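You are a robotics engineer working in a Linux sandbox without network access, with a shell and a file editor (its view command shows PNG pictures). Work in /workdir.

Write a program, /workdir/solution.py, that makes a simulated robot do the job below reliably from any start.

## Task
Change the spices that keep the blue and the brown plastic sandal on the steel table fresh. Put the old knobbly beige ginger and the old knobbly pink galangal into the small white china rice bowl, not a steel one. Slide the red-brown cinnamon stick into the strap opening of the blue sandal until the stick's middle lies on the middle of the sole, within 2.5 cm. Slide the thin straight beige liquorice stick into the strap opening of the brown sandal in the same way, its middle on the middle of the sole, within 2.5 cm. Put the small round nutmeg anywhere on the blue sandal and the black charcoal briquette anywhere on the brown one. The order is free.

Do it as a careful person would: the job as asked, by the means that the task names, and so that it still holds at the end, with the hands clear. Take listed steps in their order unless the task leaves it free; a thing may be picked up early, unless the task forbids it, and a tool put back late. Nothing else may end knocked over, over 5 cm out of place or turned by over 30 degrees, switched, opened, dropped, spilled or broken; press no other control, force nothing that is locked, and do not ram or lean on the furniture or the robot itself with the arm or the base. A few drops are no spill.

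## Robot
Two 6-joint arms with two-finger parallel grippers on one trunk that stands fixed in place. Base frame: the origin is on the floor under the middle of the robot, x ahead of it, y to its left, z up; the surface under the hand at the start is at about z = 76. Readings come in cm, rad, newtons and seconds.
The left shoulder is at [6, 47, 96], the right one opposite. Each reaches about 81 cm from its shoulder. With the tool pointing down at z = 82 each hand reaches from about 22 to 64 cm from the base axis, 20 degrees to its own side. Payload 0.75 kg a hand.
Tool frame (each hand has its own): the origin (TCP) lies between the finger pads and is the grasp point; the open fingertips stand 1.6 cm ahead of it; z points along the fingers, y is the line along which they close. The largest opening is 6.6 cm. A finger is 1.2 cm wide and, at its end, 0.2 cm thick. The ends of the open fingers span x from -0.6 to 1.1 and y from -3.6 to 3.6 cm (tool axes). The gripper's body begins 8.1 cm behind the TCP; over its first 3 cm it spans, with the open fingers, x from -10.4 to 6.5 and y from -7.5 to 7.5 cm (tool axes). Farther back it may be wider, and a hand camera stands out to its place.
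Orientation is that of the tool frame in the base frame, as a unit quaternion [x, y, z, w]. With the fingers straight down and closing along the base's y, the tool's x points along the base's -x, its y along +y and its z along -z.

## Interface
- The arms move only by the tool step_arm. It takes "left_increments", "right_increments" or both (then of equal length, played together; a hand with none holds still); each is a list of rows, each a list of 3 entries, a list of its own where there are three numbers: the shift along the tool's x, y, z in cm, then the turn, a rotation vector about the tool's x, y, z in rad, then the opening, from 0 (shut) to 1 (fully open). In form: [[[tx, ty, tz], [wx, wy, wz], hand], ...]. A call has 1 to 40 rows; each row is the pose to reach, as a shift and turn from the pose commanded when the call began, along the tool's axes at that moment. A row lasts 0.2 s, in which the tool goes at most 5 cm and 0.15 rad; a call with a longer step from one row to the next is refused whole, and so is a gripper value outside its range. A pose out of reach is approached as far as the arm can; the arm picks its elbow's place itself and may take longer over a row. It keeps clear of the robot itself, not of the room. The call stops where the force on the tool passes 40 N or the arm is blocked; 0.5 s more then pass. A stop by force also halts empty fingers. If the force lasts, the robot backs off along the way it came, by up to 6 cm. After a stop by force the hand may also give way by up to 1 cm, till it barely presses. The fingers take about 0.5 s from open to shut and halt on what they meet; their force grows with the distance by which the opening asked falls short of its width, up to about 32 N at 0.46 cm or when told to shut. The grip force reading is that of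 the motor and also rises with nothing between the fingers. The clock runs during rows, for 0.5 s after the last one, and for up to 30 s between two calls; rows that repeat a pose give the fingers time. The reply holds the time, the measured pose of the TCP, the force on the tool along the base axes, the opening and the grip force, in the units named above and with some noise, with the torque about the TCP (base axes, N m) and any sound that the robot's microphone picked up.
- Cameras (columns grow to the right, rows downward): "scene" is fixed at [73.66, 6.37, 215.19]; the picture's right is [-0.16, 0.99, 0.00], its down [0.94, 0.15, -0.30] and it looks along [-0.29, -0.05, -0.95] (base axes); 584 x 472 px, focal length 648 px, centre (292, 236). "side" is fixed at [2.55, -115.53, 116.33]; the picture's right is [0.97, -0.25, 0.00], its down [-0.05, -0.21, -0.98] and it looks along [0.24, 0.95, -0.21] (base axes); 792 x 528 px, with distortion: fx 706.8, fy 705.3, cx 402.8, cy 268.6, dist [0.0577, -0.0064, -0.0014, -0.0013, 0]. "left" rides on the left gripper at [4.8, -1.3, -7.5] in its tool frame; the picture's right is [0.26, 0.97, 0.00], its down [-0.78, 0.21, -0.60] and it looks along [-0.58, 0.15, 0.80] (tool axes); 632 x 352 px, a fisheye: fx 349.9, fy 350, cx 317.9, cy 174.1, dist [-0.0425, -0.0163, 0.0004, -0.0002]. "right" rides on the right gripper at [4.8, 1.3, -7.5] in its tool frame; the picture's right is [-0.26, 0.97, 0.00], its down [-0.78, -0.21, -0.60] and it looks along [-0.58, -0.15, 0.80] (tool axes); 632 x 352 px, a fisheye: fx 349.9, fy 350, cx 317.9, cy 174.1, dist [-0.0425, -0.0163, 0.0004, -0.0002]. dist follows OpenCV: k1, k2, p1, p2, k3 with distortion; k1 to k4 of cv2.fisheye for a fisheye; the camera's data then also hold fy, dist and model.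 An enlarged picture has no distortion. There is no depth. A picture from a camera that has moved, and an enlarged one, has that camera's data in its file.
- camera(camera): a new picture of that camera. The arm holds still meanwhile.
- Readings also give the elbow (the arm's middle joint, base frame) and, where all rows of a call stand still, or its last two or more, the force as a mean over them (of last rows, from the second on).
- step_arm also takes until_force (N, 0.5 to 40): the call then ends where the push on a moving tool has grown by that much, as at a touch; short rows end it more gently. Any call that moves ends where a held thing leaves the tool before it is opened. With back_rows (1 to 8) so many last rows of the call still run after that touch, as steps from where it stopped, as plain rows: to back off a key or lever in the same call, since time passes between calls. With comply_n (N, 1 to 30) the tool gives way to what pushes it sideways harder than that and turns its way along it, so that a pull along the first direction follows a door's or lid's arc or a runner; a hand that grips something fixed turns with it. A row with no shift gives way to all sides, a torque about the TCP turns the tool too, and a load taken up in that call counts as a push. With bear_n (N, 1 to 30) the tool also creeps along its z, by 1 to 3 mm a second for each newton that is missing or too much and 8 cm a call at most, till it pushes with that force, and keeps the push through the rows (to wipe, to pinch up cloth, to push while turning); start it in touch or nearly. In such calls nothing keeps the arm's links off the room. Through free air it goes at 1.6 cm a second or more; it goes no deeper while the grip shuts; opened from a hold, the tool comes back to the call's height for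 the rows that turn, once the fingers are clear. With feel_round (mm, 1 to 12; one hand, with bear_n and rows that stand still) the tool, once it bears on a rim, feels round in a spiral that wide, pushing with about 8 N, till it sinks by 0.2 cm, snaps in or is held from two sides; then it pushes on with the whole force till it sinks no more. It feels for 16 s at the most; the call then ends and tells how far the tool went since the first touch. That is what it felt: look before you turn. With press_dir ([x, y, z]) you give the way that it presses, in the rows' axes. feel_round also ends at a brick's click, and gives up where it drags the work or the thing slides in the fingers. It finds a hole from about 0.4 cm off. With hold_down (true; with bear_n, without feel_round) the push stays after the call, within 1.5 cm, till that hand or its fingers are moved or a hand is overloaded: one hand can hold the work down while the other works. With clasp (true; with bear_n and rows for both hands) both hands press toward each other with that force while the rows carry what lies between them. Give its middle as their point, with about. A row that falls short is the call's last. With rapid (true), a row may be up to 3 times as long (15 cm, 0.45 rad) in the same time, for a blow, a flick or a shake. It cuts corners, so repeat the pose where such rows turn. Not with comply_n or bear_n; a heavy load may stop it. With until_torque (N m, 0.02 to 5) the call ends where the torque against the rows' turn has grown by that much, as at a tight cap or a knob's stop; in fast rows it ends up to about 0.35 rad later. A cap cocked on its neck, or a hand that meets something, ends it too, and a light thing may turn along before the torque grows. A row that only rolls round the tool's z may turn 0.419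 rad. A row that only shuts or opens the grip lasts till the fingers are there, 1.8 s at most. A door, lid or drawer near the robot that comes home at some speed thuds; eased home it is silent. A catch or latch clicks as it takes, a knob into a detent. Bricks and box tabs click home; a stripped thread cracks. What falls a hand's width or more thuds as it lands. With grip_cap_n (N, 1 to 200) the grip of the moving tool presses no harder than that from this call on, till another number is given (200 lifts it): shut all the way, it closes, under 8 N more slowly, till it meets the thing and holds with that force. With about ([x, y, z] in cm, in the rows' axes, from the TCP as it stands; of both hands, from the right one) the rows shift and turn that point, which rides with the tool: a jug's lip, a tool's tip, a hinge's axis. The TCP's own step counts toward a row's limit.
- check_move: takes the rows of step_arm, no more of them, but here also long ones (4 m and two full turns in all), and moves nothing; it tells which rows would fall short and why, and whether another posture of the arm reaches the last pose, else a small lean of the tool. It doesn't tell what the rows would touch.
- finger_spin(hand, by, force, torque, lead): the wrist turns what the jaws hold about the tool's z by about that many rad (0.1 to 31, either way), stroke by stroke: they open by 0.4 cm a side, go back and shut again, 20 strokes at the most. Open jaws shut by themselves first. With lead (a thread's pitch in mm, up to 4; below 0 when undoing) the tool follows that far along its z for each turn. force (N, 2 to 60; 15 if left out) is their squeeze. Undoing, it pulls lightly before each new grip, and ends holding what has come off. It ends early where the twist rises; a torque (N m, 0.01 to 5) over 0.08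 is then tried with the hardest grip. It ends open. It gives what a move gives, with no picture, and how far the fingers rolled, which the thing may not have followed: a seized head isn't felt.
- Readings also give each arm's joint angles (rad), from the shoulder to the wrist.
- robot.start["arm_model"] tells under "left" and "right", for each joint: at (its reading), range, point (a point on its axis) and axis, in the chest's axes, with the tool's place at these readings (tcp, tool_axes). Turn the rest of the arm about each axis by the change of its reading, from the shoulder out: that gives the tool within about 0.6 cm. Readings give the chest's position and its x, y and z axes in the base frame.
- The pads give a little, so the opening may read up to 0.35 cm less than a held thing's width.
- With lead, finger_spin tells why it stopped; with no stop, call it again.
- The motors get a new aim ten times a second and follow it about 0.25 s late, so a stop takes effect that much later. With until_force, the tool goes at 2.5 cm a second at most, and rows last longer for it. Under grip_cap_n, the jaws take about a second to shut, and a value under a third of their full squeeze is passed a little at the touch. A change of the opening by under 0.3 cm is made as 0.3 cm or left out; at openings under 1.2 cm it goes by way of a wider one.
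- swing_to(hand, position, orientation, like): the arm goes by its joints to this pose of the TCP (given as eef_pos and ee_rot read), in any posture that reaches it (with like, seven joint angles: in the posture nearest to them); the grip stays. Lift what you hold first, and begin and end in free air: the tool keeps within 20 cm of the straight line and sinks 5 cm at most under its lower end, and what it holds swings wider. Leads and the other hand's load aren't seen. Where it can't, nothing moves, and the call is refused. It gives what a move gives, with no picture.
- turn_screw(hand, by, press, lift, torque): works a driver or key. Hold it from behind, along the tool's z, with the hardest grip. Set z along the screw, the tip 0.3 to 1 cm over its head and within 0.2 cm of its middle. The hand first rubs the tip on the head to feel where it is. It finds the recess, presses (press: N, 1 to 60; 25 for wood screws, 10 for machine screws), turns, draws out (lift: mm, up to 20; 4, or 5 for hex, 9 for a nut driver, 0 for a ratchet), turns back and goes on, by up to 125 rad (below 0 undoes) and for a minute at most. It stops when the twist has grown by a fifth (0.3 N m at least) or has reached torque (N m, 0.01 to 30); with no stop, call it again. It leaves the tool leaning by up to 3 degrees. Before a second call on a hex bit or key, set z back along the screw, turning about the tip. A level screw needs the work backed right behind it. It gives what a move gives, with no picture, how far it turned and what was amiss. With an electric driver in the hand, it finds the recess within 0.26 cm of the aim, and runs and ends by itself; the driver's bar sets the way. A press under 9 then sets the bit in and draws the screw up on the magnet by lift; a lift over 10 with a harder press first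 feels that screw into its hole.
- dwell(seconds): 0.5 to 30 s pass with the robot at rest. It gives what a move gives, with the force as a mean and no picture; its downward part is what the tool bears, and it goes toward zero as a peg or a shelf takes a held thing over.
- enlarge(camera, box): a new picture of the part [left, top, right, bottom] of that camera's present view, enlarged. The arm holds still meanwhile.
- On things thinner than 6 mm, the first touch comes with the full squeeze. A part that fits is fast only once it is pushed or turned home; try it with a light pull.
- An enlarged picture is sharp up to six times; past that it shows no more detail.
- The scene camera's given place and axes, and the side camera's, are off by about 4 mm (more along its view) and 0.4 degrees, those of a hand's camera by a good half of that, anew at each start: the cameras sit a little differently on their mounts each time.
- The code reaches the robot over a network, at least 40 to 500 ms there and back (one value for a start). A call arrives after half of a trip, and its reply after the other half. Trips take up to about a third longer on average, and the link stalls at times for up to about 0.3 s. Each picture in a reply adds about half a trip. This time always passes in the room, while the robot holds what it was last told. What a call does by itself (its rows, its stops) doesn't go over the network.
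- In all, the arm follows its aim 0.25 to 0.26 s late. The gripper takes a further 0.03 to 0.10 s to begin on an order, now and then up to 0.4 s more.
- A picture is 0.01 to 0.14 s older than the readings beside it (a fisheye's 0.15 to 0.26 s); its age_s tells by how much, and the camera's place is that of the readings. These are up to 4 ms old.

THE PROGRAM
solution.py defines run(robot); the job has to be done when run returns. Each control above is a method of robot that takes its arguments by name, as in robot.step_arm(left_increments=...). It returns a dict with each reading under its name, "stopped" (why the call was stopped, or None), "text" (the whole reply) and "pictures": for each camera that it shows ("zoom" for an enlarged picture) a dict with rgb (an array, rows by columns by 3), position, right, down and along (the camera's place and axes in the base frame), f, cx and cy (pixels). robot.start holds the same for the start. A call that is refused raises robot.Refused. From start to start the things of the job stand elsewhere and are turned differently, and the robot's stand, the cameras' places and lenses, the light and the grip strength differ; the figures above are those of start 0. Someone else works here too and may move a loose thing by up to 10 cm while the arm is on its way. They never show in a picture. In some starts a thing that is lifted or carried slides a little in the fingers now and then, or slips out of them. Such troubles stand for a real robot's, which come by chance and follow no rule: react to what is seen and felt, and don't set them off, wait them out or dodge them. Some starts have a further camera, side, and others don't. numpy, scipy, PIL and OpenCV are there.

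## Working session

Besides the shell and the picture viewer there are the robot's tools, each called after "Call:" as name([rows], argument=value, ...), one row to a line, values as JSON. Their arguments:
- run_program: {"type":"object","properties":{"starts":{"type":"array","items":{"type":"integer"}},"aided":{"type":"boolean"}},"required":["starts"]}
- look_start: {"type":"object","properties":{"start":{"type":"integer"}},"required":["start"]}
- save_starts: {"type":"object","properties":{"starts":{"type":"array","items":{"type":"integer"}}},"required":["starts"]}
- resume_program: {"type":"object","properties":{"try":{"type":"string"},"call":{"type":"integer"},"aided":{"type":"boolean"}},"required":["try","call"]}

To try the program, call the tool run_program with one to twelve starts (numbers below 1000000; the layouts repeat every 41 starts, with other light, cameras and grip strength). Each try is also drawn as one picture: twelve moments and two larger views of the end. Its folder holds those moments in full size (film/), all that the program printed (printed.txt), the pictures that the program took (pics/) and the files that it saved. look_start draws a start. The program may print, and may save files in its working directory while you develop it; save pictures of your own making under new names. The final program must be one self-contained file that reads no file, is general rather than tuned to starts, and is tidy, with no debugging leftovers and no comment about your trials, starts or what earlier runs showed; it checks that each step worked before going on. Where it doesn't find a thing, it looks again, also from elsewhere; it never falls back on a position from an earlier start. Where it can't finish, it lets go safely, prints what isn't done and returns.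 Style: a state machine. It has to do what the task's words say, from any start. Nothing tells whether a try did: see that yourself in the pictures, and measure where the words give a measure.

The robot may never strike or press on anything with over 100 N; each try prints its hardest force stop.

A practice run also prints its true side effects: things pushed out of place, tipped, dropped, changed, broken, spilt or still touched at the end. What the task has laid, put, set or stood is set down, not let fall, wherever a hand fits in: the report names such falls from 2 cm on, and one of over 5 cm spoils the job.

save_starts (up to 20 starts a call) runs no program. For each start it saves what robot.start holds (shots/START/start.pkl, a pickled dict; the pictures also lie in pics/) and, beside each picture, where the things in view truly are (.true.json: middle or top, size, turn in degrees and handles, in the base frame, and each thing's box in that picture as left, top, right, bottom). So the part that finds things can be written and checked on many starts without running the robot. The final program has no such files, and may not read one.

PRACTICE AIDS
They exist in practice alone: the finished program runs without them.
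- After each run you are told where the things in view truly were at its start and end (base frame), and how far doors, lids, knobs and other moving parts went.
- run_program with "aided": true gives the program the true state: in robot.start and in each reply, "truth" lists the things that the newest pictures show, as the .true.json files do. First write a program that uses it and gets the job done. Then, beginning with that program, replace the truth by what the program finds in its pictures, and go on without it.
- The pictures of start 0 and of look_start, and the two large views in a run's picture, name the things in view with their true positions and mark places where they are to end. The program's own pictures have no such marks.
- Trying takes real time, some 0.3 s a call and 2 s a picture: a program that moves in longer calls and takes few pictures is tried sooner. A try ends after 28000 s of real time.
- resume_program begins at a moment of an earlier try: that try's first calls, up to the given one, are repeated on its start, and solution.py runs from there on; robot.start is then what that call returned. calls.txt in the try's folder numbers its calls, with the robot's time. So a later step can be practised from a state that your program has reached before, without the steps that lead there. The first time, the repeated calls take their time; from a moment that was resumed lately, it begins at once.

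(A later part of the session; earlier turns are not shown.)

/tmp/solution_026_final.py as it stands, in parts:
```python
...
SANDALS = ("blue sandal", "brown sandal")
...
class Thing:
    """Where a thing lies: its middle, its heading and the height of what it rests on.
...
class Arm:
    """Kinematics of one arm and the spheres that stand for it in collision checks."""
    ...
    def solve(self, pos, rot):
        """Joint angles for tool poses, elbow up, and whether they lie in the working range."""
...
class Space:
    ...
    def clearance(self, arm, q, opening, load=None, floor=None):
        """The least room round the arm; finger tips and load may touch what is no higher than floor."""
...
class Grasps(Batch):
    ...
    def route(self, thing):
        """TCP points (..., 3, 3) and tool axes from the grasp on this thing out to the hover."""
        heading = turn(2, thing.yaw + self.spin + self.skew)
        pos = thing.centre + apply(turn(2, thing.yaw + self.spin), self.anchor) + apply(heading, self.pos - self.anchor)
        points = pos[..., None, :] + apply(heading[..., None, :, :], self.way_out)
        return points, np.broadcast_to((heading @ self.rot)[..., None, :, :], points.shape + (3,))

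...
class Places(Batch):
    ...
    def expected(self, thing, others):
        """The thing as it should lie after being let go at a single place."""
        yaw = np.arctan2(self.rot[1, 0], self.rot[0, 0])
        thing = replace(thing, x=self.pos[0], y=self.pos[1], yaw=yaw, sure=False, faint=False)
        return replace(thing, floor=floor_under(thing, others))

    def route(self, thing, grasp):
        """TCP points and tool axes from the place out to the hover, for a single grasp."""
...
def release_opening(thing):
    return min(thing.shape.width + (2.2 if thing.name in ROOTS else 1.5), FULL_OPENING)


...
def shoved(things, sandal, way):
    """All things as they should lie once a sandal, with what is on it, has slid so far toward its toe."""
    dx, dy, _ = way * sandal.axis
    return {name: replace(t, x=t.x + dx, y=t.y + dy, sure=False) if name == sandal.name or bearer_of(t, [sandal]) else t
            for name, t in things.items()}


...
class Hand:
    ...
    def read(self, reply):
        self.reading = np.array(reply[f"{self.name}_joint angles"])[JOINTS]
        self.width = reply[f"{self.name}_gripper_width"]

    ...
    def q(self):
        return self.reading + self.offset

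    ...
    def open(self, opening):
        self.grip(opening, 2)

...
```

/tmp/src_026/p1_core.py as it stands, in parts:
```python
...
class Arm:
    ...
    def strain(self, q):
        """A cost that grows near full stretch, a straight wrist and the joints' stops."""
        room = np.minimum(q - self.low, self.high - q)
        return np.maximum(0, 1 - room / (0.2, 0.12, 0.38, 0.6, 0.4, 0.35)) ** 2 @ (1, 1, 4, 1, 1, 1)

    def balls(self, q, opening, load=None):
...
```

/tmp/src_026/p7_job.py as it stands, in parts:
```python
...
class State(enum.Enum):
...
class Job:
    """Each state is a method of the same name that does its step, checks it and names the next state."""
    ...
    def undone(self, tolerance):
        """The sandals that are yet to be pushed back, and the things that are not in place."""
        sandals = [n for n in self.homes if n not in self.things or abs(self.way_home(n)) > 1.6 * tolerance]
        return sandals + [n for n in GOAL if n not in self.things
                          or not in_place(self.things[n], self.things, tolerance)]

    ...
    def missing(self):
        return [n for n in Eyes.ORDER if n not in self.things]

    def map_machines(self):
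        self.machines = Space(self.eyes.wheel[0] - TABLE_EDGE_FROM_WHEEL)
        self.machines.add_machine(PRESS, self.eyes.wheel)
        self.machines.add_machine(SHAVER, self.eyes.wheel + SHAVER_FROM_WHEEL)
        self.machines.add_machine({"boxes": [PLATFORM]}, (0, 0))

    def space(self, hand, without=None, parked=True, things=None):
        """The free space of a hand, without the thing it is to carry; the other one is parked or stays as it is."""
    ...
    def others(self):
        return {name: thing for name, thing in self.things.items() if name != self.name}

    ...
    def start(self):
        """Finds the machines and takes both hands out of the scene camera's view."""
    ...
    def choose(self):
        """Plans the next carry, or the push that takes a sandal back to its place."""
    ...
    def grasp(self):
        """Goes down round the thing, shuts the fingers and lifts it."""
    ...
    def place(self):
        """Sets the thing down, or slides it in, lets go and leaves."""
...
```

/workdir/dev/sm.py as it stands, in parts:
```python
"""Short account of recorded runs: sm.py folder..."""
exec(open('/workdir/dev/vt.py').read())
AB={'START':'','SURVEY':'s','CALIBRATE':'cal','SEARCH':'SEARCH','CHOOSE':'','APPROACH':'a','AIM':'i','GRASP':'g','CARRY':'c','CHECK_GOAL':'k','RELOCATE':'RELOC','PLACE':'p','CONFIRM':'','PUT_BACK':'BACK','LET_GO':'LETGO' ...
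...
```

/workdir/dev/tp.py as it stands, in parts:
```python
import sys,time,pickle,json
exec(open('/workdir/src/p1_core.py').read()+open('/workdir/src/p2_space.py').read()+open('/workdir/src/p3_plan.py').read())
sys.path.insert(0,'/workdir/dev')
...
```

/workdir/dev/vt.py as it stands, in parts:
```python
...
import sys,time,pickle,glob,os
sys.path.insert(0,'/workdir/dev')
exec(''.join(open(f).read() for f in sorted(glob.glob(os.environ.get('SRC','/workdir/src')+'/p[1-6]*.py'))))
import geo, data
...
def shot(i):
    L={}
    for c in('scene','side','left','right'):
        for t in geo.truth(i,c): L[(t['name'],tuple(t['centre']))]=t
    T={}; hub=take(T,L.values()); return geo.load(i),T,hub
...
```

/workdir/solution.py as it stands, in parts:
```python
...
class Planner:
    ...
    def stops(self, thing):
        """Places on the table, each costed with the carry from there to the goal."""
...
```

```bash
cd /workdir; cat > dev/jp.py <<'E'
"""Plans whole jobs offline from the truth with the state machine's own choosing: jp.py start..."""
import sys,os,glob,time
sys.path.insert(0,'/workdir/dev')
exec(open('/workdir/dev/vt.py').read())
exec(open(os.environ.get('SRC','/workdir/src')+'/p7_job.py').read())
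class Rb: pass
for i in map(int,sys.argv[1:]):
    r=Rb(); r.start,T,hub=shot(i); j=Job(r); j.eyes.wheel=hub; j.map_machines()
    j.things={n:Thing(**vars(t)) for n,t in T.items()}; out=[]; t0=time.time()
    if j.missing(): print(i,'missing',j.missing()); continue
    for _ in range(20):
        s=j.choose()
        while s in(State.MAKE_REACHABLE,State.CHOOSE): s=getattr(j,s.name.lower())()
        if s is State.FINISHED: break
        P=j.plan; a=P.arm; t=j.thing; n=j.name; r0=P.grasp.route(t); q0=a.solve(*r0)[0]
        if n in SANDALS:
            j.homes.setdefault(n,t.xy); j.things=shoved(j.things,t,P.way); q1=a.solve(*P.grasp.route(j.thing))[0]
            out.append('SHOVE%.1f:%s%.1f/e%.0f,%.0f'%(P.way,a.name[0],P.cost,100*q0[:,2].min(),100*q1[:,2].min()))
        else:
            q1=a.solve(*P.place.route(t,P.grasp))[0]; sp=j.space(j.hand,n)
            room=min(sp.clearance(a,q0,P.grasp.opening,None,t.floor).min(),sp.clearance(a,q1,release_opening(t),None,P.place.floor).min())
            e=min(q0[:,2].min(),q1[:,2].min())
            if e<0.8 or P.cost>6 or P.is_stop: out.append('%s:%s%.1f%s/e%.0f/t%.0f/r%.1f'%(n[:3],a.name[0],P.cost,'*'*P.is_stop,100*e,np.degrees(np.arccos(-r0[1][0,2,2])),room))
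            j.things[n]=replace(P.place.expected(t,j.others().values()),sure=True)
        j.stuck.clear()
    print(i,' '.join(out),j.undone(2.5) or '',flush=True)
E
python3 - <<'E'
import sys; sys.path.insert(0,'dev')
exec(open('/workdir/dev/vt.py').read())
s,T,h=shot(0); a=Arm('left',s); print(a.kink,a.low,a.high)
E
(python3 dev/jp.py $(seq 0 17) > /tmp/jp_a0.txt 2>&1 &  python3 dev/jp.py $(seq 18 35) > /tmp/jp_a1.txt 2>&1; wait); cat /tmp/jp_a0.txt /tmp/jp_a1.txt
```

```text
0.19612523441283264 [-3.02 -1.79  0.5  -3.02  0.25 -3.02] [3.02 1.19 3.08 3.02 2.17 3.02]
0 gin:r4.3*/e97/t10/r2.8 
1  
2 liq:l3.3/e76/t13/r1.5 
3 gal:l3.1/e76/t25/r0.9 gin:r5.8*/e99/t0/r2.9 liq:r3.7/e78/t2/r1.1 cha:l1.8/e76/t50/r1.4 
4 gin:r6.5*/e81/t20/r1.4 cin:r1.7/e77/t16/r1.6 
5 gal:l13.7/e91/t32/r0.1 liq:l7.3/e154/t13/r0.5 
6 gal:l11.7/e58/t31/r0.2 gin:r6.3*/e92/t13/r2.7 liq:l6.5/e67/t26/r0.4 
7 liq:r1.2/e77/t10/r1.6 cha:l1.8/e71/t40/r1.3 
8  
9 SHOVE9.5:r16.8/e63,127 gal:l4.9/e75/t29/r0.6 gin:r4.0/e62/t22/r1.0 liq:r3.2/e77/t6/r1.2 SHOVE-9.5:l0.5/e126,94 cha:l7.2/e87/t50/r1.0 
10 gin:r4.2*/e87/t10/r2.0 liq:l2.8/e78/t0/r1.4 cha:l0.4/e79/t20/r3.8 
11  
12 SHOVE9.5:l7.0/e65,117 gin:l2.5/e78/t41/r1.4 liq:l3.1/e69/t0/r0.7 SHOVE-9.5:l0.5/e129,94 cha:l2.6/e77/t60/r1.2 
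13 gal:l6.8/e71/t32/r0.3 liq:l4.2/e77/t18/r0.9 cha:l0.9/e78/t40/r2.7 
14 gin:r11.6*/e73/t35/r0.3 liq:l2.2/e75/t6/r1.6 cin:r9.0/e64/t31/r0.1 
15 cha:l1.2/e76/t40/r1.9 
16 gal:r11.1*/e76/t28/r1.6 gin:r12.2*/e74/t34/r1.1 liq:r3.7/e78/t2/r1.3 cin:r4.4/e75/t10/r1.2 
17  
18 gal:l7.0/e71/t39/r0.2 gin:r6.1*/e100/t20/r2.6 
19 gin:r4.2*/e108/t0/r2.7 cha:l6.6/e126/t74/r0.4 
20 gal:l3.7/e78/t29/r0.7 
21 gal:r5.3/e75/t24/r0.2 
22 cha:l7.0/e158/t71/r0.2 
23 gin:r1.5/e76/t10/r1.4 
24 gin:r4.9/e74/t29/r0.7 
25 gin:r7.0*/e88/t31/r1.3 nut:r1.0/e79/t31/r1.8 
26 gal:r6.8/e74/t22/r0.1 gin:r4.5/e78/t31/r0.6 liq:r2.9/e72/t0/r1.2 
27 gin:r4.7*/e87/t10/r2.8 liq:r1.3/e75/t10/r1.6 
28 gal:l6.2/e68/t32/r0.5 liq:l4.6/e76/t18/r0.7 cha:l1.1/e77/t40/r1.7 
29 gin:l4.9/e75/t48/r1.0 cin:r1.3/e78/t30/r1.7 
30 cin:r2.2/e77/t16/r1.1 nut:r1.4/e79/t31/r1.3 
31 gal:l3.0/e77/t25/r0.9 gin:l3.3/e80/t41/r1.4 
32 gin:r10.1*/e74/t32/r1.3 cin:r4.3/e71/t16/r1.0 
33 gin:r5.5*/e88/t30/r2.2 
34 gal:r12.9*/e77/t34/r1.3 gin:r4.7/e80/t28/r0.9 liq:r7.0/e69/t6/r0.8 
35 gal:r9.3*/e89/t13/r1.6 gin:r7.4*/e80/t8/r1.2 
```

```bash
cd /workdir; rm -rf /tmp/src_b; cp -r src /tmp/src_b; python3 - <<'E'
p='/tmp/src_b/p1_core.py'; s=open(p).read()
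old="        return np.maximum(0, 1 - room / (0.2, 0.12, 0.38, 0.6, 0.4, 0.35)) ** 2 @ (1, 1, 4, 1, 1, 1)\n"
new="        stretch = 350 * np.maximum(self.low[2] + 0.26 - q[..., 2], 0) ** 2\n        return stretch + np.maximum(0, 1 - room / (0.2, 0.12, 0.38, 0.6, 0.4, 0.35)) ** 2 @ (1, 1, 4, 1, 1, 1)\n"
assert old in s; open(p,'w').write(s.replace(old,new))
E
(python3 dev/jp.py 36 37 38 39 40 > /tmp/jp_a2.txt 2>&1;  SRC=/tmp/src_b python3 dev/jp.py 36 37 38 39 40 > /tmp/jp_b2.txt 2>&1 ) &
SRC=/tmp/src_b python3 dev/jp.py 6 7 9 12 13 14 16 18 21 24 26 28 32 34 > /tmp/jp_b0.txt 2>&1; wait; cat /tmp/jp_a2.txt; echo; cat /tmp/jp_b0.txt /tmp/jp_b2.txt
```

```text
36 gal:l8.1/e61/t30/r0.5 liq:l6.7/e80/t34/r0.3 
37 gin:r5.0/e66/t30/r0.6 
38 gal:l6.8/e77/t35/r0.4 gin:r4.2*/e89/t10/r2.8 liq:r6.5/e77/t10/r0.7 
39 gal:l6.5/e71/t31/r0.4 
40  

6 gal:l13.6*/e77/t35/r0.4 gin:r6.3*/e92/t13/r2.7 liq:l6.7/e79/t34/r0.1 
7 liq:r1.2/e77/t10/r1.6 
9 SHOVE9.5:r19.5/e71,130 gal:l4.9/e75/t29/r0.6 liq:r3.2/e77/t6/r1.2 SHOVE-9.5:l0.5/e126,94 cha:l7.2/e87/t50/r1.0 
12 SHOVE9.5:l8.3/e75,122 gin:l2.5/e78/t41/r1.4 liq:l3.2/e78/t0/r0.7 SHOVE-9.5:l0.5/e129,94 cha:l2.6/e77/t60/r1.2 
13 gal:l7.0/e74/t34/r0.4 liq:l4.2/e77/t18/r0.9 cha:l0.9/e78/t40/r2.7 
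14 gin:r11.7*/e73/t35/r0.3 liq:l2.2/e75/t6/r1.6 cin:r12.5*/e102/t0/r2.8 cin:r8.5/e77/t31/r0.1 
16 gal:r11.1*/e76/t28/r1.6 gin:r12.3*/e74/t34/r1.1 liq:r3.7/e78/t2/r1.3 cin:r4.4/e75/t10/r1.2 
18 gal:l7.1/e75/t40/r0.1 gin:r6.1*/e100/t20/r2.6 
21 gal:r5.3/e75/t24/r0.2 
24 gin:r5.0/e74/t29/r0.7 
26 gal:r6.8*/e91/t20/r2.0 gin:r4.5/e78/t31/r0.6 liq:r3.3/e72/t0/r1.2 
28 gal:l6.4/e80/t36/r0.5 liq:l4.6/e76/t18/r0.7 cha:l1.1/e77/t40/r1.7 
32 gin:r10.2*/e74/t32/r1.3 cin:r4.3/e75/t20/r0.9 
34 gal:r12.9*/e77/t34/r1.3 gin:r4.7/e80/t28/r0.9 liq:r7.4/e81/t2/r0.5 
36 gal:l8.4/e73/t36/r0.5 liq:l6.7/e80/t34/r0.3 
37 gin:r5.0*/e130/t10/r2.3 gin:l1.0/e78/t8/r1.3 
38 gal:l6.8/e77/t35/r0.4 gin:r4.2*/e89/t10/r2.8 liq:r6.5/e77/t10/r0.7 
39 gal:l6.7/e83/t40/r0.5 
40  
```

```bash
cd /workdir; python3 - <<'E'
p='src/p1_core.py'; s=open(p).read()
old='''        """A cost that grows near full stretch, a straight wrist and the joints' stops."""
        room = np.minimum(q - self.low, self.high - q)
        return np.maximum(0, 1 - room / (0.2, 0.12, 0.38, 0.6, 0.4, 0.35)) ** 2 @ (1, 1, 4, 1, 1, 1)
'''
new='''        """A cost that grows near a straight wrist and the joints' stops, and steeply near full stretch."""
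        room = np.minimum(q - self.low, self.high - q)
        stretch = 350 * np.maximum(self.low[2] + 0.26 - q[..., 2], 0) ** 2
        return stretch + np.maximum(0, 1 - room / (0.2, 0.12, 0.38, 0.6, 0.4, 0.35)) ** 2 @ (1, 1, 4, 1, 1, 1)
'''
assert old in s; open(p,'w').write(s.replace(old,new))
E
dev/build.sh final; awk 'length>120' solution.py | wc -l
```

```text
2304 solution.py
0
```

Call:
run_program(starts=[1236,1239,1242,1244,1266,1267])

```text
start 1236: the program ran to its end; ended at 657 s after 246 calls; force stops 0; side effects: none; picture: runs/030_start1236/film.png
truly, at the start (base frame, cm): ginger piece middle [54.7, -11.5, 78.8], turned -131.0 degrees; green-flowered rice bowl middle [36.1, 39.1, 78.8], turned -137.0 degrees; galangal piece middle [65.8, 15.1, 78.9], turned 4.0 degrees; cinnamon piece middle [32.9, -12.6, 76.5], turned -180.0 degrees; plastic sandal middle [59.5, -6.0, 79.0], turned 49.0 degrees; liquorice piece middle [33.3, 1.1, 76.5], turned 180.0 degrees; plastic sandal middle [58.6, 14.3, 79.0], turned -176.0 degrees; nutmeg middle [34.9, -5.9, 76.9], turned -71.0 degrees; charcoal briquette middle [37.3, 19.1, 80.5], turned -161.0 degrees; ice shaver spiked plate middle [58.4, -29.0, 106.5], turned to 0.0 degrees (shut 0.0, open 360.0); sugar cane press wheel middle [61.4, 30.0, 103.4], turned to 0.0 degrees (shut 0.0, open 360.0); ice shaver clamp middle [58.4, -29.0, 119.4], slid to 0.0 (shut 0.0, open 8.5); green-flowered soup bowl middle [56.9, -29.0, 81.1], turned 90.0 degrees; sugar cane press upper roller middle [61.4, 43.0, 105.5], turned to 0.0 degrees (shut 0.0, open 360.0); sugar cane press lower roller middle [61.4, 43.0, 96.8], turned to -0.0 degrees (shut 0.0, open 360.0); ice shaver wheel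 middle [58.4, -42.4, 116.0], turned to 0.0 degrees (shut 0.0, open 360.0)
truly, at the end (base frame, cm): ginger piece middle [36.7, 39.5, 79.7], turned 88.0 degrees; green-flowered rice bowl middle [36.1, 39.0, 78.8], turned -135.0 degrees; galangal piece middle [36.1, 38.6, 77.7], turned 71.0 degrees; cinnamon piece middle [59.4, -6.1, 78.3], turned 51.0 degrees; plastic sandal middle [59.1, -5.8, 79.0], turned 48.0 degrees; liquorice piece middle [58.3, 14.6, 78.3], turned 8.0 degrees; plastic sandal middle [57.7, 14.5, 79.0], turned -174.0 degrees; nutmeg middle [53.4, -11.8, 78.7], turned 97.0 degrees; charcoal briquette middle [65.5, 14.7, 82.3], turned -149.0 degrees; glass mug middle [51.6, 43.0, 82.2], turned -180.0 degrees; ice shaver wheel middle [58.4, -42.4, 116.0], turned to 0.0 degrees (shut 0.0, open 360.0); ice shaver spiked plate middle [58.4, -29.0, 106.5], turned to 0.0 degrees (shut 0.0, open 360.0); sugar cane press upper roller middle [61.4, 43.0, 105.5], turned to 0.0 degrees (shut 0.0, open 360.0); sugar cane press lower roller middle [61.4, 43.0, 96.8], turned to -0.0 degrees (shut 0.0, open 360.0); coconut half middle [49.4, -57.0, 78.5], turned 90.0 degrees; sugar cane press wheel middle [61.4, 30.0, 103.4], turned to 0.0 degrees (shut 0.0, open 360.0)
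truly, parts that move: ice shaver spiked plate turns from 0 (shut) to 360 (open) degrees: 0 at the start, 0 to 0 on the way, 0 at the end; sugar cane press wheel turns from 0 (shut) to 360 (open) degrees: 0 at the start, 0 to 0 on the way, 0 at the end; ice shaver clamp slides from 0 (shut) to 85 (open) mm: 0 at the start, 0 to 0 on the way, 0 at the end; sugar cane press upper roller turns from 0 (shut) to 360 (open) degrees: 0 at the start, 0 to 0 on the way, 0 at the end; sugar cane press lower roller turns from 0 (shut) to 360 (open) degrees: -0 at the start, -0 to -0 on the way, -0 at the end; ice shaver wheel turns from 0 (shut) to 360 (open) degrees: 0 at the start, 0 to 0 on the way, 0 at the end
all six things are in place

start 1239: the program ran to its end; ended at 769 s after 317 calls; force stops 0; side effects: none; picture: runs/030_start1239/film.png
truly, at the start (base frame, cm): ginger piece middle [47.3, -22.3, 78.8], turned -171.0 degrees; green-flowered rice bowl middle [34.0, 18.3, 78.8], turned 168.0 degrees; galangal piece middle [64.0, 2.3, 78.9], turned 3.0 degrees; cinnamon piece middle [36.2, -32.4, 76.5], turned -180.0 degrees; plastic sandal middle [54.4, -21.2, 79.0], turned 9.0 degrees; liquorice piece middle [31.1, -11.5, 76.5], turned 180.0 degrees; plastic sandal middle [56.8, 1.6, 79.0], turned -177.0 degrees; nutmeg middle [30.7, -18.1, 76.9], turned 73.0 degrees; charcoal briquette middle [54.6, 11.6, 80.5], turned -41.0 degrees; sugar cane press wheel middle [61.4, 15.0, 103.4], turned to 0.0 degrees (shut 0.0, open 360.0); sugar cane press upper roller middle [61.4, 28.0, 105.5], turned to 0.0 degrees (shut 0.0, open 360.0); sugar cane press lower roller middle [61.4, 28.0, 96.8], turned to -0.0 degrees (shut 0.0, open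 360.0); glass mug middle [51.6, 28.0, 82.2], turned -180.0 degrees; ice shaver spiked plate middle [58.4, -44.0, 106.5], turned to 0.0 degrees (shut 0.0, open 360.0); green-flowered soup bowl middle [56.9, -44.0, 81.1], turned 90.0 degrees; ice shaver clamp middle [58.4, -44.0, 119.4], slid to 0.0 (shut 0.0, open 8.5)
truly, at the end (base frame, cm): ginger piece middle [35.9, 17.7, 79.0], turned -123.0 degrees; green-flowered rice bowl middle [34.0, 18.3, 78.8], turned 168.0 degrees; galangal piece middle [33.7, 18.9, 77.7], turned 52.0 degrees; cinnamon piece middle [54.2, -21.4, 78.3], turned 8.0 degrees; plastic sandal middle [54.5, -21.6, 79.0], turned 10.0 degrees; liquorice piece middle [57.1, 1.9, 78.3], turned 13.0 degrees; plastic sandal middle [56.4, 1.0, 79.0], turned -177.0 degrees; nutmeg middle [46.6, -22.6, 78.7], turned 70.0 degrees; charcoal briquette middle [64.2, 1.4, 82.3], turned -23.0 degrees; ice shaver spiked plate middle [58.4, -44.0, 106.5], turned to 0.0 degrees (shut 0.0, open 360.0); ice shaver clamp middle [58.4, -44.0, 119.4], slid to 0.0 (shut 0.0, open 8.5); glass mug middle [51.6, 28.0, 82.2], turned -180.0 degrees; ice shaver wheel middle [58.4, -57.4, 116.0], turned to 0.0 degrees (shut 0.0, open 360.0); green-flowered soup bowl middle [56.9, -44.0, 81.1], turned 90.0 degrees; sugar cane press upper roller middle [61.4, 28.0, 105.5], turned to 0.0 degrees (shut 0.0, open 360.0); sugar cane press lower roller middle [61.4, 28.0, 96.8], turned to -0.0 degrees (shut 0.0, open 360.0)
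truly, parts that move: sugar cane press wheel turns from 0 (shut) to 360 (open) degrees: 0 at the start, 0 to 0 on the way, 0 at the end; sugar cane press upper roller turns from 0 (shut) to 360 (open) degrees: 0 at the start, 0 to 0 on the way, 0 at the end; sugar cane press lower roller turns from 0 (shut) to 360 (open) degrees: -0 at the start, -0 to -0 on the way, -0 at the end; ice shaver spiked plate turns from 0 (shut) to 360 (open) degrees: 0 at the start, 0 to 0 on the way, 0 at the end; ice shaver clamp slides from 0 (shut) to 85 (open) mm: 0 at the start, 0 to 0 on the way, 0 at the end; ice shaver wheel turns from 0 (shut) to 360 (open) degrees: 0 at the start, 0 to 0 on the way, 0 at the end
grasp interrupted: stopped in row 20 (right hand): the held thing left the tool; the commanded pose is now the measured one
all six things are in place

start 1242: the program ran to its end; ended at 511 s after 209 calls; force stops 0; side effects: none; picture: runs/030_start1242/film.png
truly, at the start (base frame, cm): ginger piece middle [50.3, -6.3, 78.8], turned -178.0 degrees; green-flowered rice bowl middle [36.7, 28.5, 78.8], turned -68.0 degrees; galangal piece middle [67.4, 15.9, 78.9], turned 14.0 degrees; cinnamon piece middle [40.7, -22.5, 76.5], turned -180.0 degrees; plastic sandal middle [57.6, -6.1, 79.0], turned 2.0 degrees; liquorice piece middle [30.5, 4.9, 76.5], turned 180.0 degrees; plastic sandal middle [60.5, 13.8, 79.0], turned -166.0 degrees; nutmeg middle [35.7, -6.1, 76.9], turned 0.0 degrees; charcoal briquette middle [49.7, 28.3, 80.5], turned 100.0 degrees; ice shaver spiked plate middle [58.4, -29.0, 106.5], turned to 0.0 degrees (shut 0.0, open 360.0); sugar cane press wheel middle [61.4, 30.0, 103.4], turned to 0.0 degrees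 (shut 0.0, open 360.0); ice shaver clamp middle [58.4, -29.0, 119.4], slid to 0.0 (shut 0.0, open 8.5); green-flowered soup bowl middle [56.9, -29.0, 81.1], turned 90.0 degrees; glass mug middle [51.6, 43.0, 82.2], turned -180.0 degrees; ice shaver wheel middle [58.4, -42.4, 116.0], turned to 0.0 degrees (shut 0.0, open 360.0); sugar cane press upper roller middle [61.4, 43.0, 105.5], turned to 0.0 degrees (shut 0.0, open 360.0)
truly, at the end (base frame, cm): ginger piece middle [35.2, 29.2, 79.0], turned -116.0 degrees; green-flowered rice bowl middle [36.7, 28.5, 78.8], turned -68.0 degrees; galangal piece middle [36.8, 28.3, 77.7], turned 54.0 degrees; cinnamon piece middle [58.3, -6.5, 78.3], turned -178.0 degrees; plastic sandal middle [57.5, -6.6, 79.0], turned 2.0 degrees; liquorice piece middle [60.5, 13.1, 78.3], turned -172.0 degrees; plastic sandal middle [59.5, 13.2, 79.0], turned -166.0 degrees; nutmeg middle [48.8, -6.7, 78.7], turned 2.0 degrees; charcoal briquette middle [67.8, 15.5, 82.3], turned 55.0 degrees; glass mug middle [51.6, 43.0, 82.2], turned -180.0 degrees; ice shaver wheel middle [58.4, -42.4, 116.0], turned to 0.0 degrees (shut 0.0, open 360.0); ice shaver spiked plate middle [58.4, -29.0, 106.5], turned to 0.0 degrees (shut 0.0, open 360.0); sugar cane press upper roller middle [61.4, 43.0, 105.5], turned to 0.0 degrees (shut 0.0, open 360.0); sugar cane press lower roller middle [61.4, 43.0, 96.8], turned to -0.0 degrees (shut 0.0, open 360.0); coconut half middle [49.4, -57.0, 78.5], turned 90.0 degrees; sugar cane press wheel middle [61.4, 30.0, 103.4], turned to 0.0 degrees (shut 0.0, open 360.0)
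truly, parts that move: ice shaver spiked plate turns from 0 (shut) to 360 (open) degrees: 0 at the start, 0 to 0 on the way, 0 at the end; sugar cane press wheel turns from 0 (shut) to 360 (open) degrees: 0 at the start, 0 to 0 on the way, 0 at the end; ice shaver clamp slides from 0 (shut) to 85 (open) mm: 0 at the start, 0 to 0 on the way, 0 at the end; ice shaver wheel turns from 0 (shut) to 360 (open) degrees: 0 at the start, 0 to 0 on the way, 0 at the end; sugar cane press upper roller turns from 0 (shut) to 360 (open) degrees: 0 at the start, 0 to 0 on the way, 0 at the end; sugar cane press lower roller turns from 0 (shut) to 360 (open) degrees: -0 at the start, -0 to -0 on the way, -0 at the end
all six things are in place

start 1244: the simulator could not run this start; take another

start 1266: the program ran to its end; ended at 498 s after 201 calls; force stops 4, the hardest at 40 N; side effects: none; picture: runs/030_start1266/film.png
truly, at the start (base frame, cm): ginger piece middle [49.8, -8.7, 78.8], turned 176.0 degrees; green-flowered rice bowl middle [31.8, 23.9, 78.8], turned -153.0 degrees; galangal piece middle [64.8, 9.0, 78.9], turned 0.0 degrees; cinnamon piece middle [34.6, -16.2, 76.5], turned -180.0 degrees; plastic sandal middle [57.0, -9.1, 79.0], turned -4.0 degrees; liquorice piece middle [35.9, 10.4, 76.5], turned 180.0 degrees; plastic sandal middle [57.5, 8.6, 79.0], turned -180.0 degrees; nutmeg middle [36.1, -11.1, 76.9], turned -141.0 degrees; charcoal briquette middle [57.9, 21.7, 80.5], turned 35.0 degrees; sugar cane press wheel middle [61.4, 30.0, 103.4], turned to 0.0 degrees (shut 0.0, open 360.0); ice shaver spiked plate middle [58.4, -29.0, 106.5], turned to 0.0 degrees (shut 0.0, open 360.0); ice shaver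 clamp middle [58.4, -29.0, 119.4], slid to 0.0 (shut 0.0, open 8.5); sugar cane press upper roller middle [61.4, 43.0, 105.5], turned to 0.0 degrees (shut 0.0, open 360.0); sugar cane press lower roller middle [61.4, 43.0, 96.8], turned to -0.0 degrees (shut 0.0, open 360.0); glass mug middle [51.6, 43.0, 82.2], turned -180.0 degrees; green-flowered soup bowl middle [56.9, -29.0, 81.1], turned 90.0 degrees
truly, at the end (base frame, cm): ginger piece middle [33.0, 24.6, 79.7], turned 107.0 degrees; green-flowered rice bowl middle [31.8, 23.9, 78.8], turned -153.0 degrees; galangal piece middle [31.8, 23.5, 77.6], turned -157.0 degrees; cinnamon piece middle [57.1, -9.5, 78.3], turned 175.0 degrees; plastic sandal middle [57.1, -9.1, 79.0], turned -3.0 degrees; liquorice piece middle [58.0, 8.6, 78.3], turned 172.0 degrees; plastic sandal middle [57.5, 8.8, 79.0], turned -180.0 degrees; nutmeg middle [49.0, -9.0, 78.7], turned -170.0 degrees; charcoal briquette middle [64.8, 9.0, 82.3], turned -32.0 degrees; glass mug middle [51.6, 43.0, 82.2], turned -180.0 degrees; ice shaver wheel middle [58.4, -42.4, 116.0], turned to 0.0 degrees (shut 0.0, open 360.0); ice shaver spiked plate middle [58.4, -29.0, 106.5], turned to 0.0 degrees (shut 0.0, open 360.0); sugar cane press upper roller middle [61.4, 43.0, 105.5], turned to 0.0 degrees (shut 0.0, open 360.0); sugar cane press lower roller middle [61.4, 43.0, 96.8], turned to -0.0 degrees (shut 0.0, open 360.0); coconut half middle [49.4, -57.0, 78.5], turned 90.0 degrees; sugar cane press wheel middle [61.4, 30.0, 103.4], turned to 0.0 degrees (shut 0.0, open 360.0)
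truly, parts that move: sugar cane press wheel turns from 0 (shut) to 360 (open) degrees: 0 at the start, 0 to 0 on the way, 0 at the end; ice shaver spiked plate turns from 0 (shut) to 360 (open) degrees: 0 at the start, 0 to 0 on the way, 0 at the end; ice shaver clamp slides from 0 (shut) to 85 (open) mm: 0 at the start, 0 to 0 on the way, 0 at the end; sugar cane press upper roller turns from 0 (shut) to 360 (open) degrees: 0 at the start, 0 to 0 on the way, 0 at the end; sugar cane press lower roller turns from 0 (shut) to 360 (open) degrees: -0 at the start, -0 to -0 on the way, -0 at the end; ice shaver wheel turns from 0 (shut) to 360 (open) degrees: 0 at the start, 0 to 0 on the way, 0 at the end
all six things are in place

start 1267: the program ran to its end; ended at 498 s after 209 calls; force stops 0; side effects: none; picture: runs/030_start1267/film.png
truly, at the start (base frame, cm): ginger piece middle [49.0, -18.0, 78.8], turned -180.0 degrees; green-flowered rice bowl middle [38.1, 18.6, 78.8], turned 138.0 degrees; galangal piece middle [49.0, -1.3, 78.9], turned -180.0 degrees; cinnamon piece middle [45.8, -36.8, 76.5], turned -180.0 degrees; plastic sandal middle [56.3, -18.0, 79.0], turned 0.0 degrees; liquorice piece middle [34.8, -13.4, 76.5], turned -180.0 degrees; plastic sandal middle [56.3, -1.0, 79.0], turned 0.0 degrees; nutmeg middle [34.1, -17.6, 76.9], turned 114.0 degrees; charcoal briquette middle [38.3, 6.2, 80.5], turned -125.0 degrees; ice shaver spiked plate middle [63.4, -44.0, 106.5], turned to 0.0 degrees (shut 0.0, open 360.0); ice shaver clamp middle [63.4, -44.0, 119.4], slid to 0.0 (shut 0.0, open 8.5); sugar cane press wheel middle [66.4, 15.1, 103.4], turned to 0.0 degrees (shut 0.0, open 360.0); green-flowered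 soup bowl middle [61.9, -44.0, 81.1], turned 90.0 degrees; sugar cane press upper roller middle [66.4, 28.0, 105.5], turned to 0.0 degrees (shut 0.0, open 360.0); glass mug middle [56.6, 28.0, 82.2], turned -180.0 degrees
truly, at the end (base frame, cm): ginger piece middle [39.0, 19.1, 79.4], turned 120.0 degrees; green-flowered rice bowl middle [38.1, 18.6, 78.8], turned 138.0 degrees; galangal piece middle [37.8, 18.0, 77.7], turned 172.0 degrees; cinnamon piece middle [56.8, -18.7, 78.3], turned 177.0 degrees; plastic sandal middle [56.2, -18.1, 79.0], turned 0.0 degrees; liquorice piece middle [57.6, -1.1, 78.3], turned -4.0 degrees; plastic sandal middle [56.2, -1.1, 79.0], turned 0.0 degrees; nutmeg middle [48.2, -18.5, 78.7], turned -61.0 degrees; charcoal briquette middle [48.0, -2.1, 82.3], turned -152.0 degrees; ice shaver spiked plate middle [63.4, -44.0, 106.5], turned to 0.0 degrees (shut 0.0, open 360.0); glass mug middle [56.6, 28.0, 82.2], turned -180.0 degrees; ice shaver clamp middle [63.4, -44.0, 119.4], slid to 0.0 (shut 0.0, open 8.5); ice shaver wheel middle [63.4, -57.4, 116.0], turned to 0.0 degrees (shut 0.0, open 360.0); green-flowered soup bowl middle [61.9, -44.0, 81.1], turned 90.0 degrees
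truly, parts that move: ice shaver spiked plate turns from 0 (shut) to 360 (open) degrees: 0 at the start, 0 to 0 on the way, 0 at the end; ice shaver clamp slides from 0 (shut) to 85 (open) mm: 0 at the start, 0 to 0 on the way, 0 at the end; sugar cane press wheel turns from 0 (shut) to 360 (open) degrees: 0 at the start, 0 to 0 on the way, 0 at the end; sugar cane press upper roller turns from 0 (shut) to 360 (open) degrees: 0 at the start, 0 to 0 on the way, 0 at the end; ice shaver wheel turns from 0 (shut) to 360 (open) degrees: 0 at the start, 0 to 0 on the way, 0 at the end; sugar cane press lower roller turns from 0 (shut) to 360 (open) degrees: -0 at the start, -0 to -0 on the way, -0 at the end
all six things are in place
```

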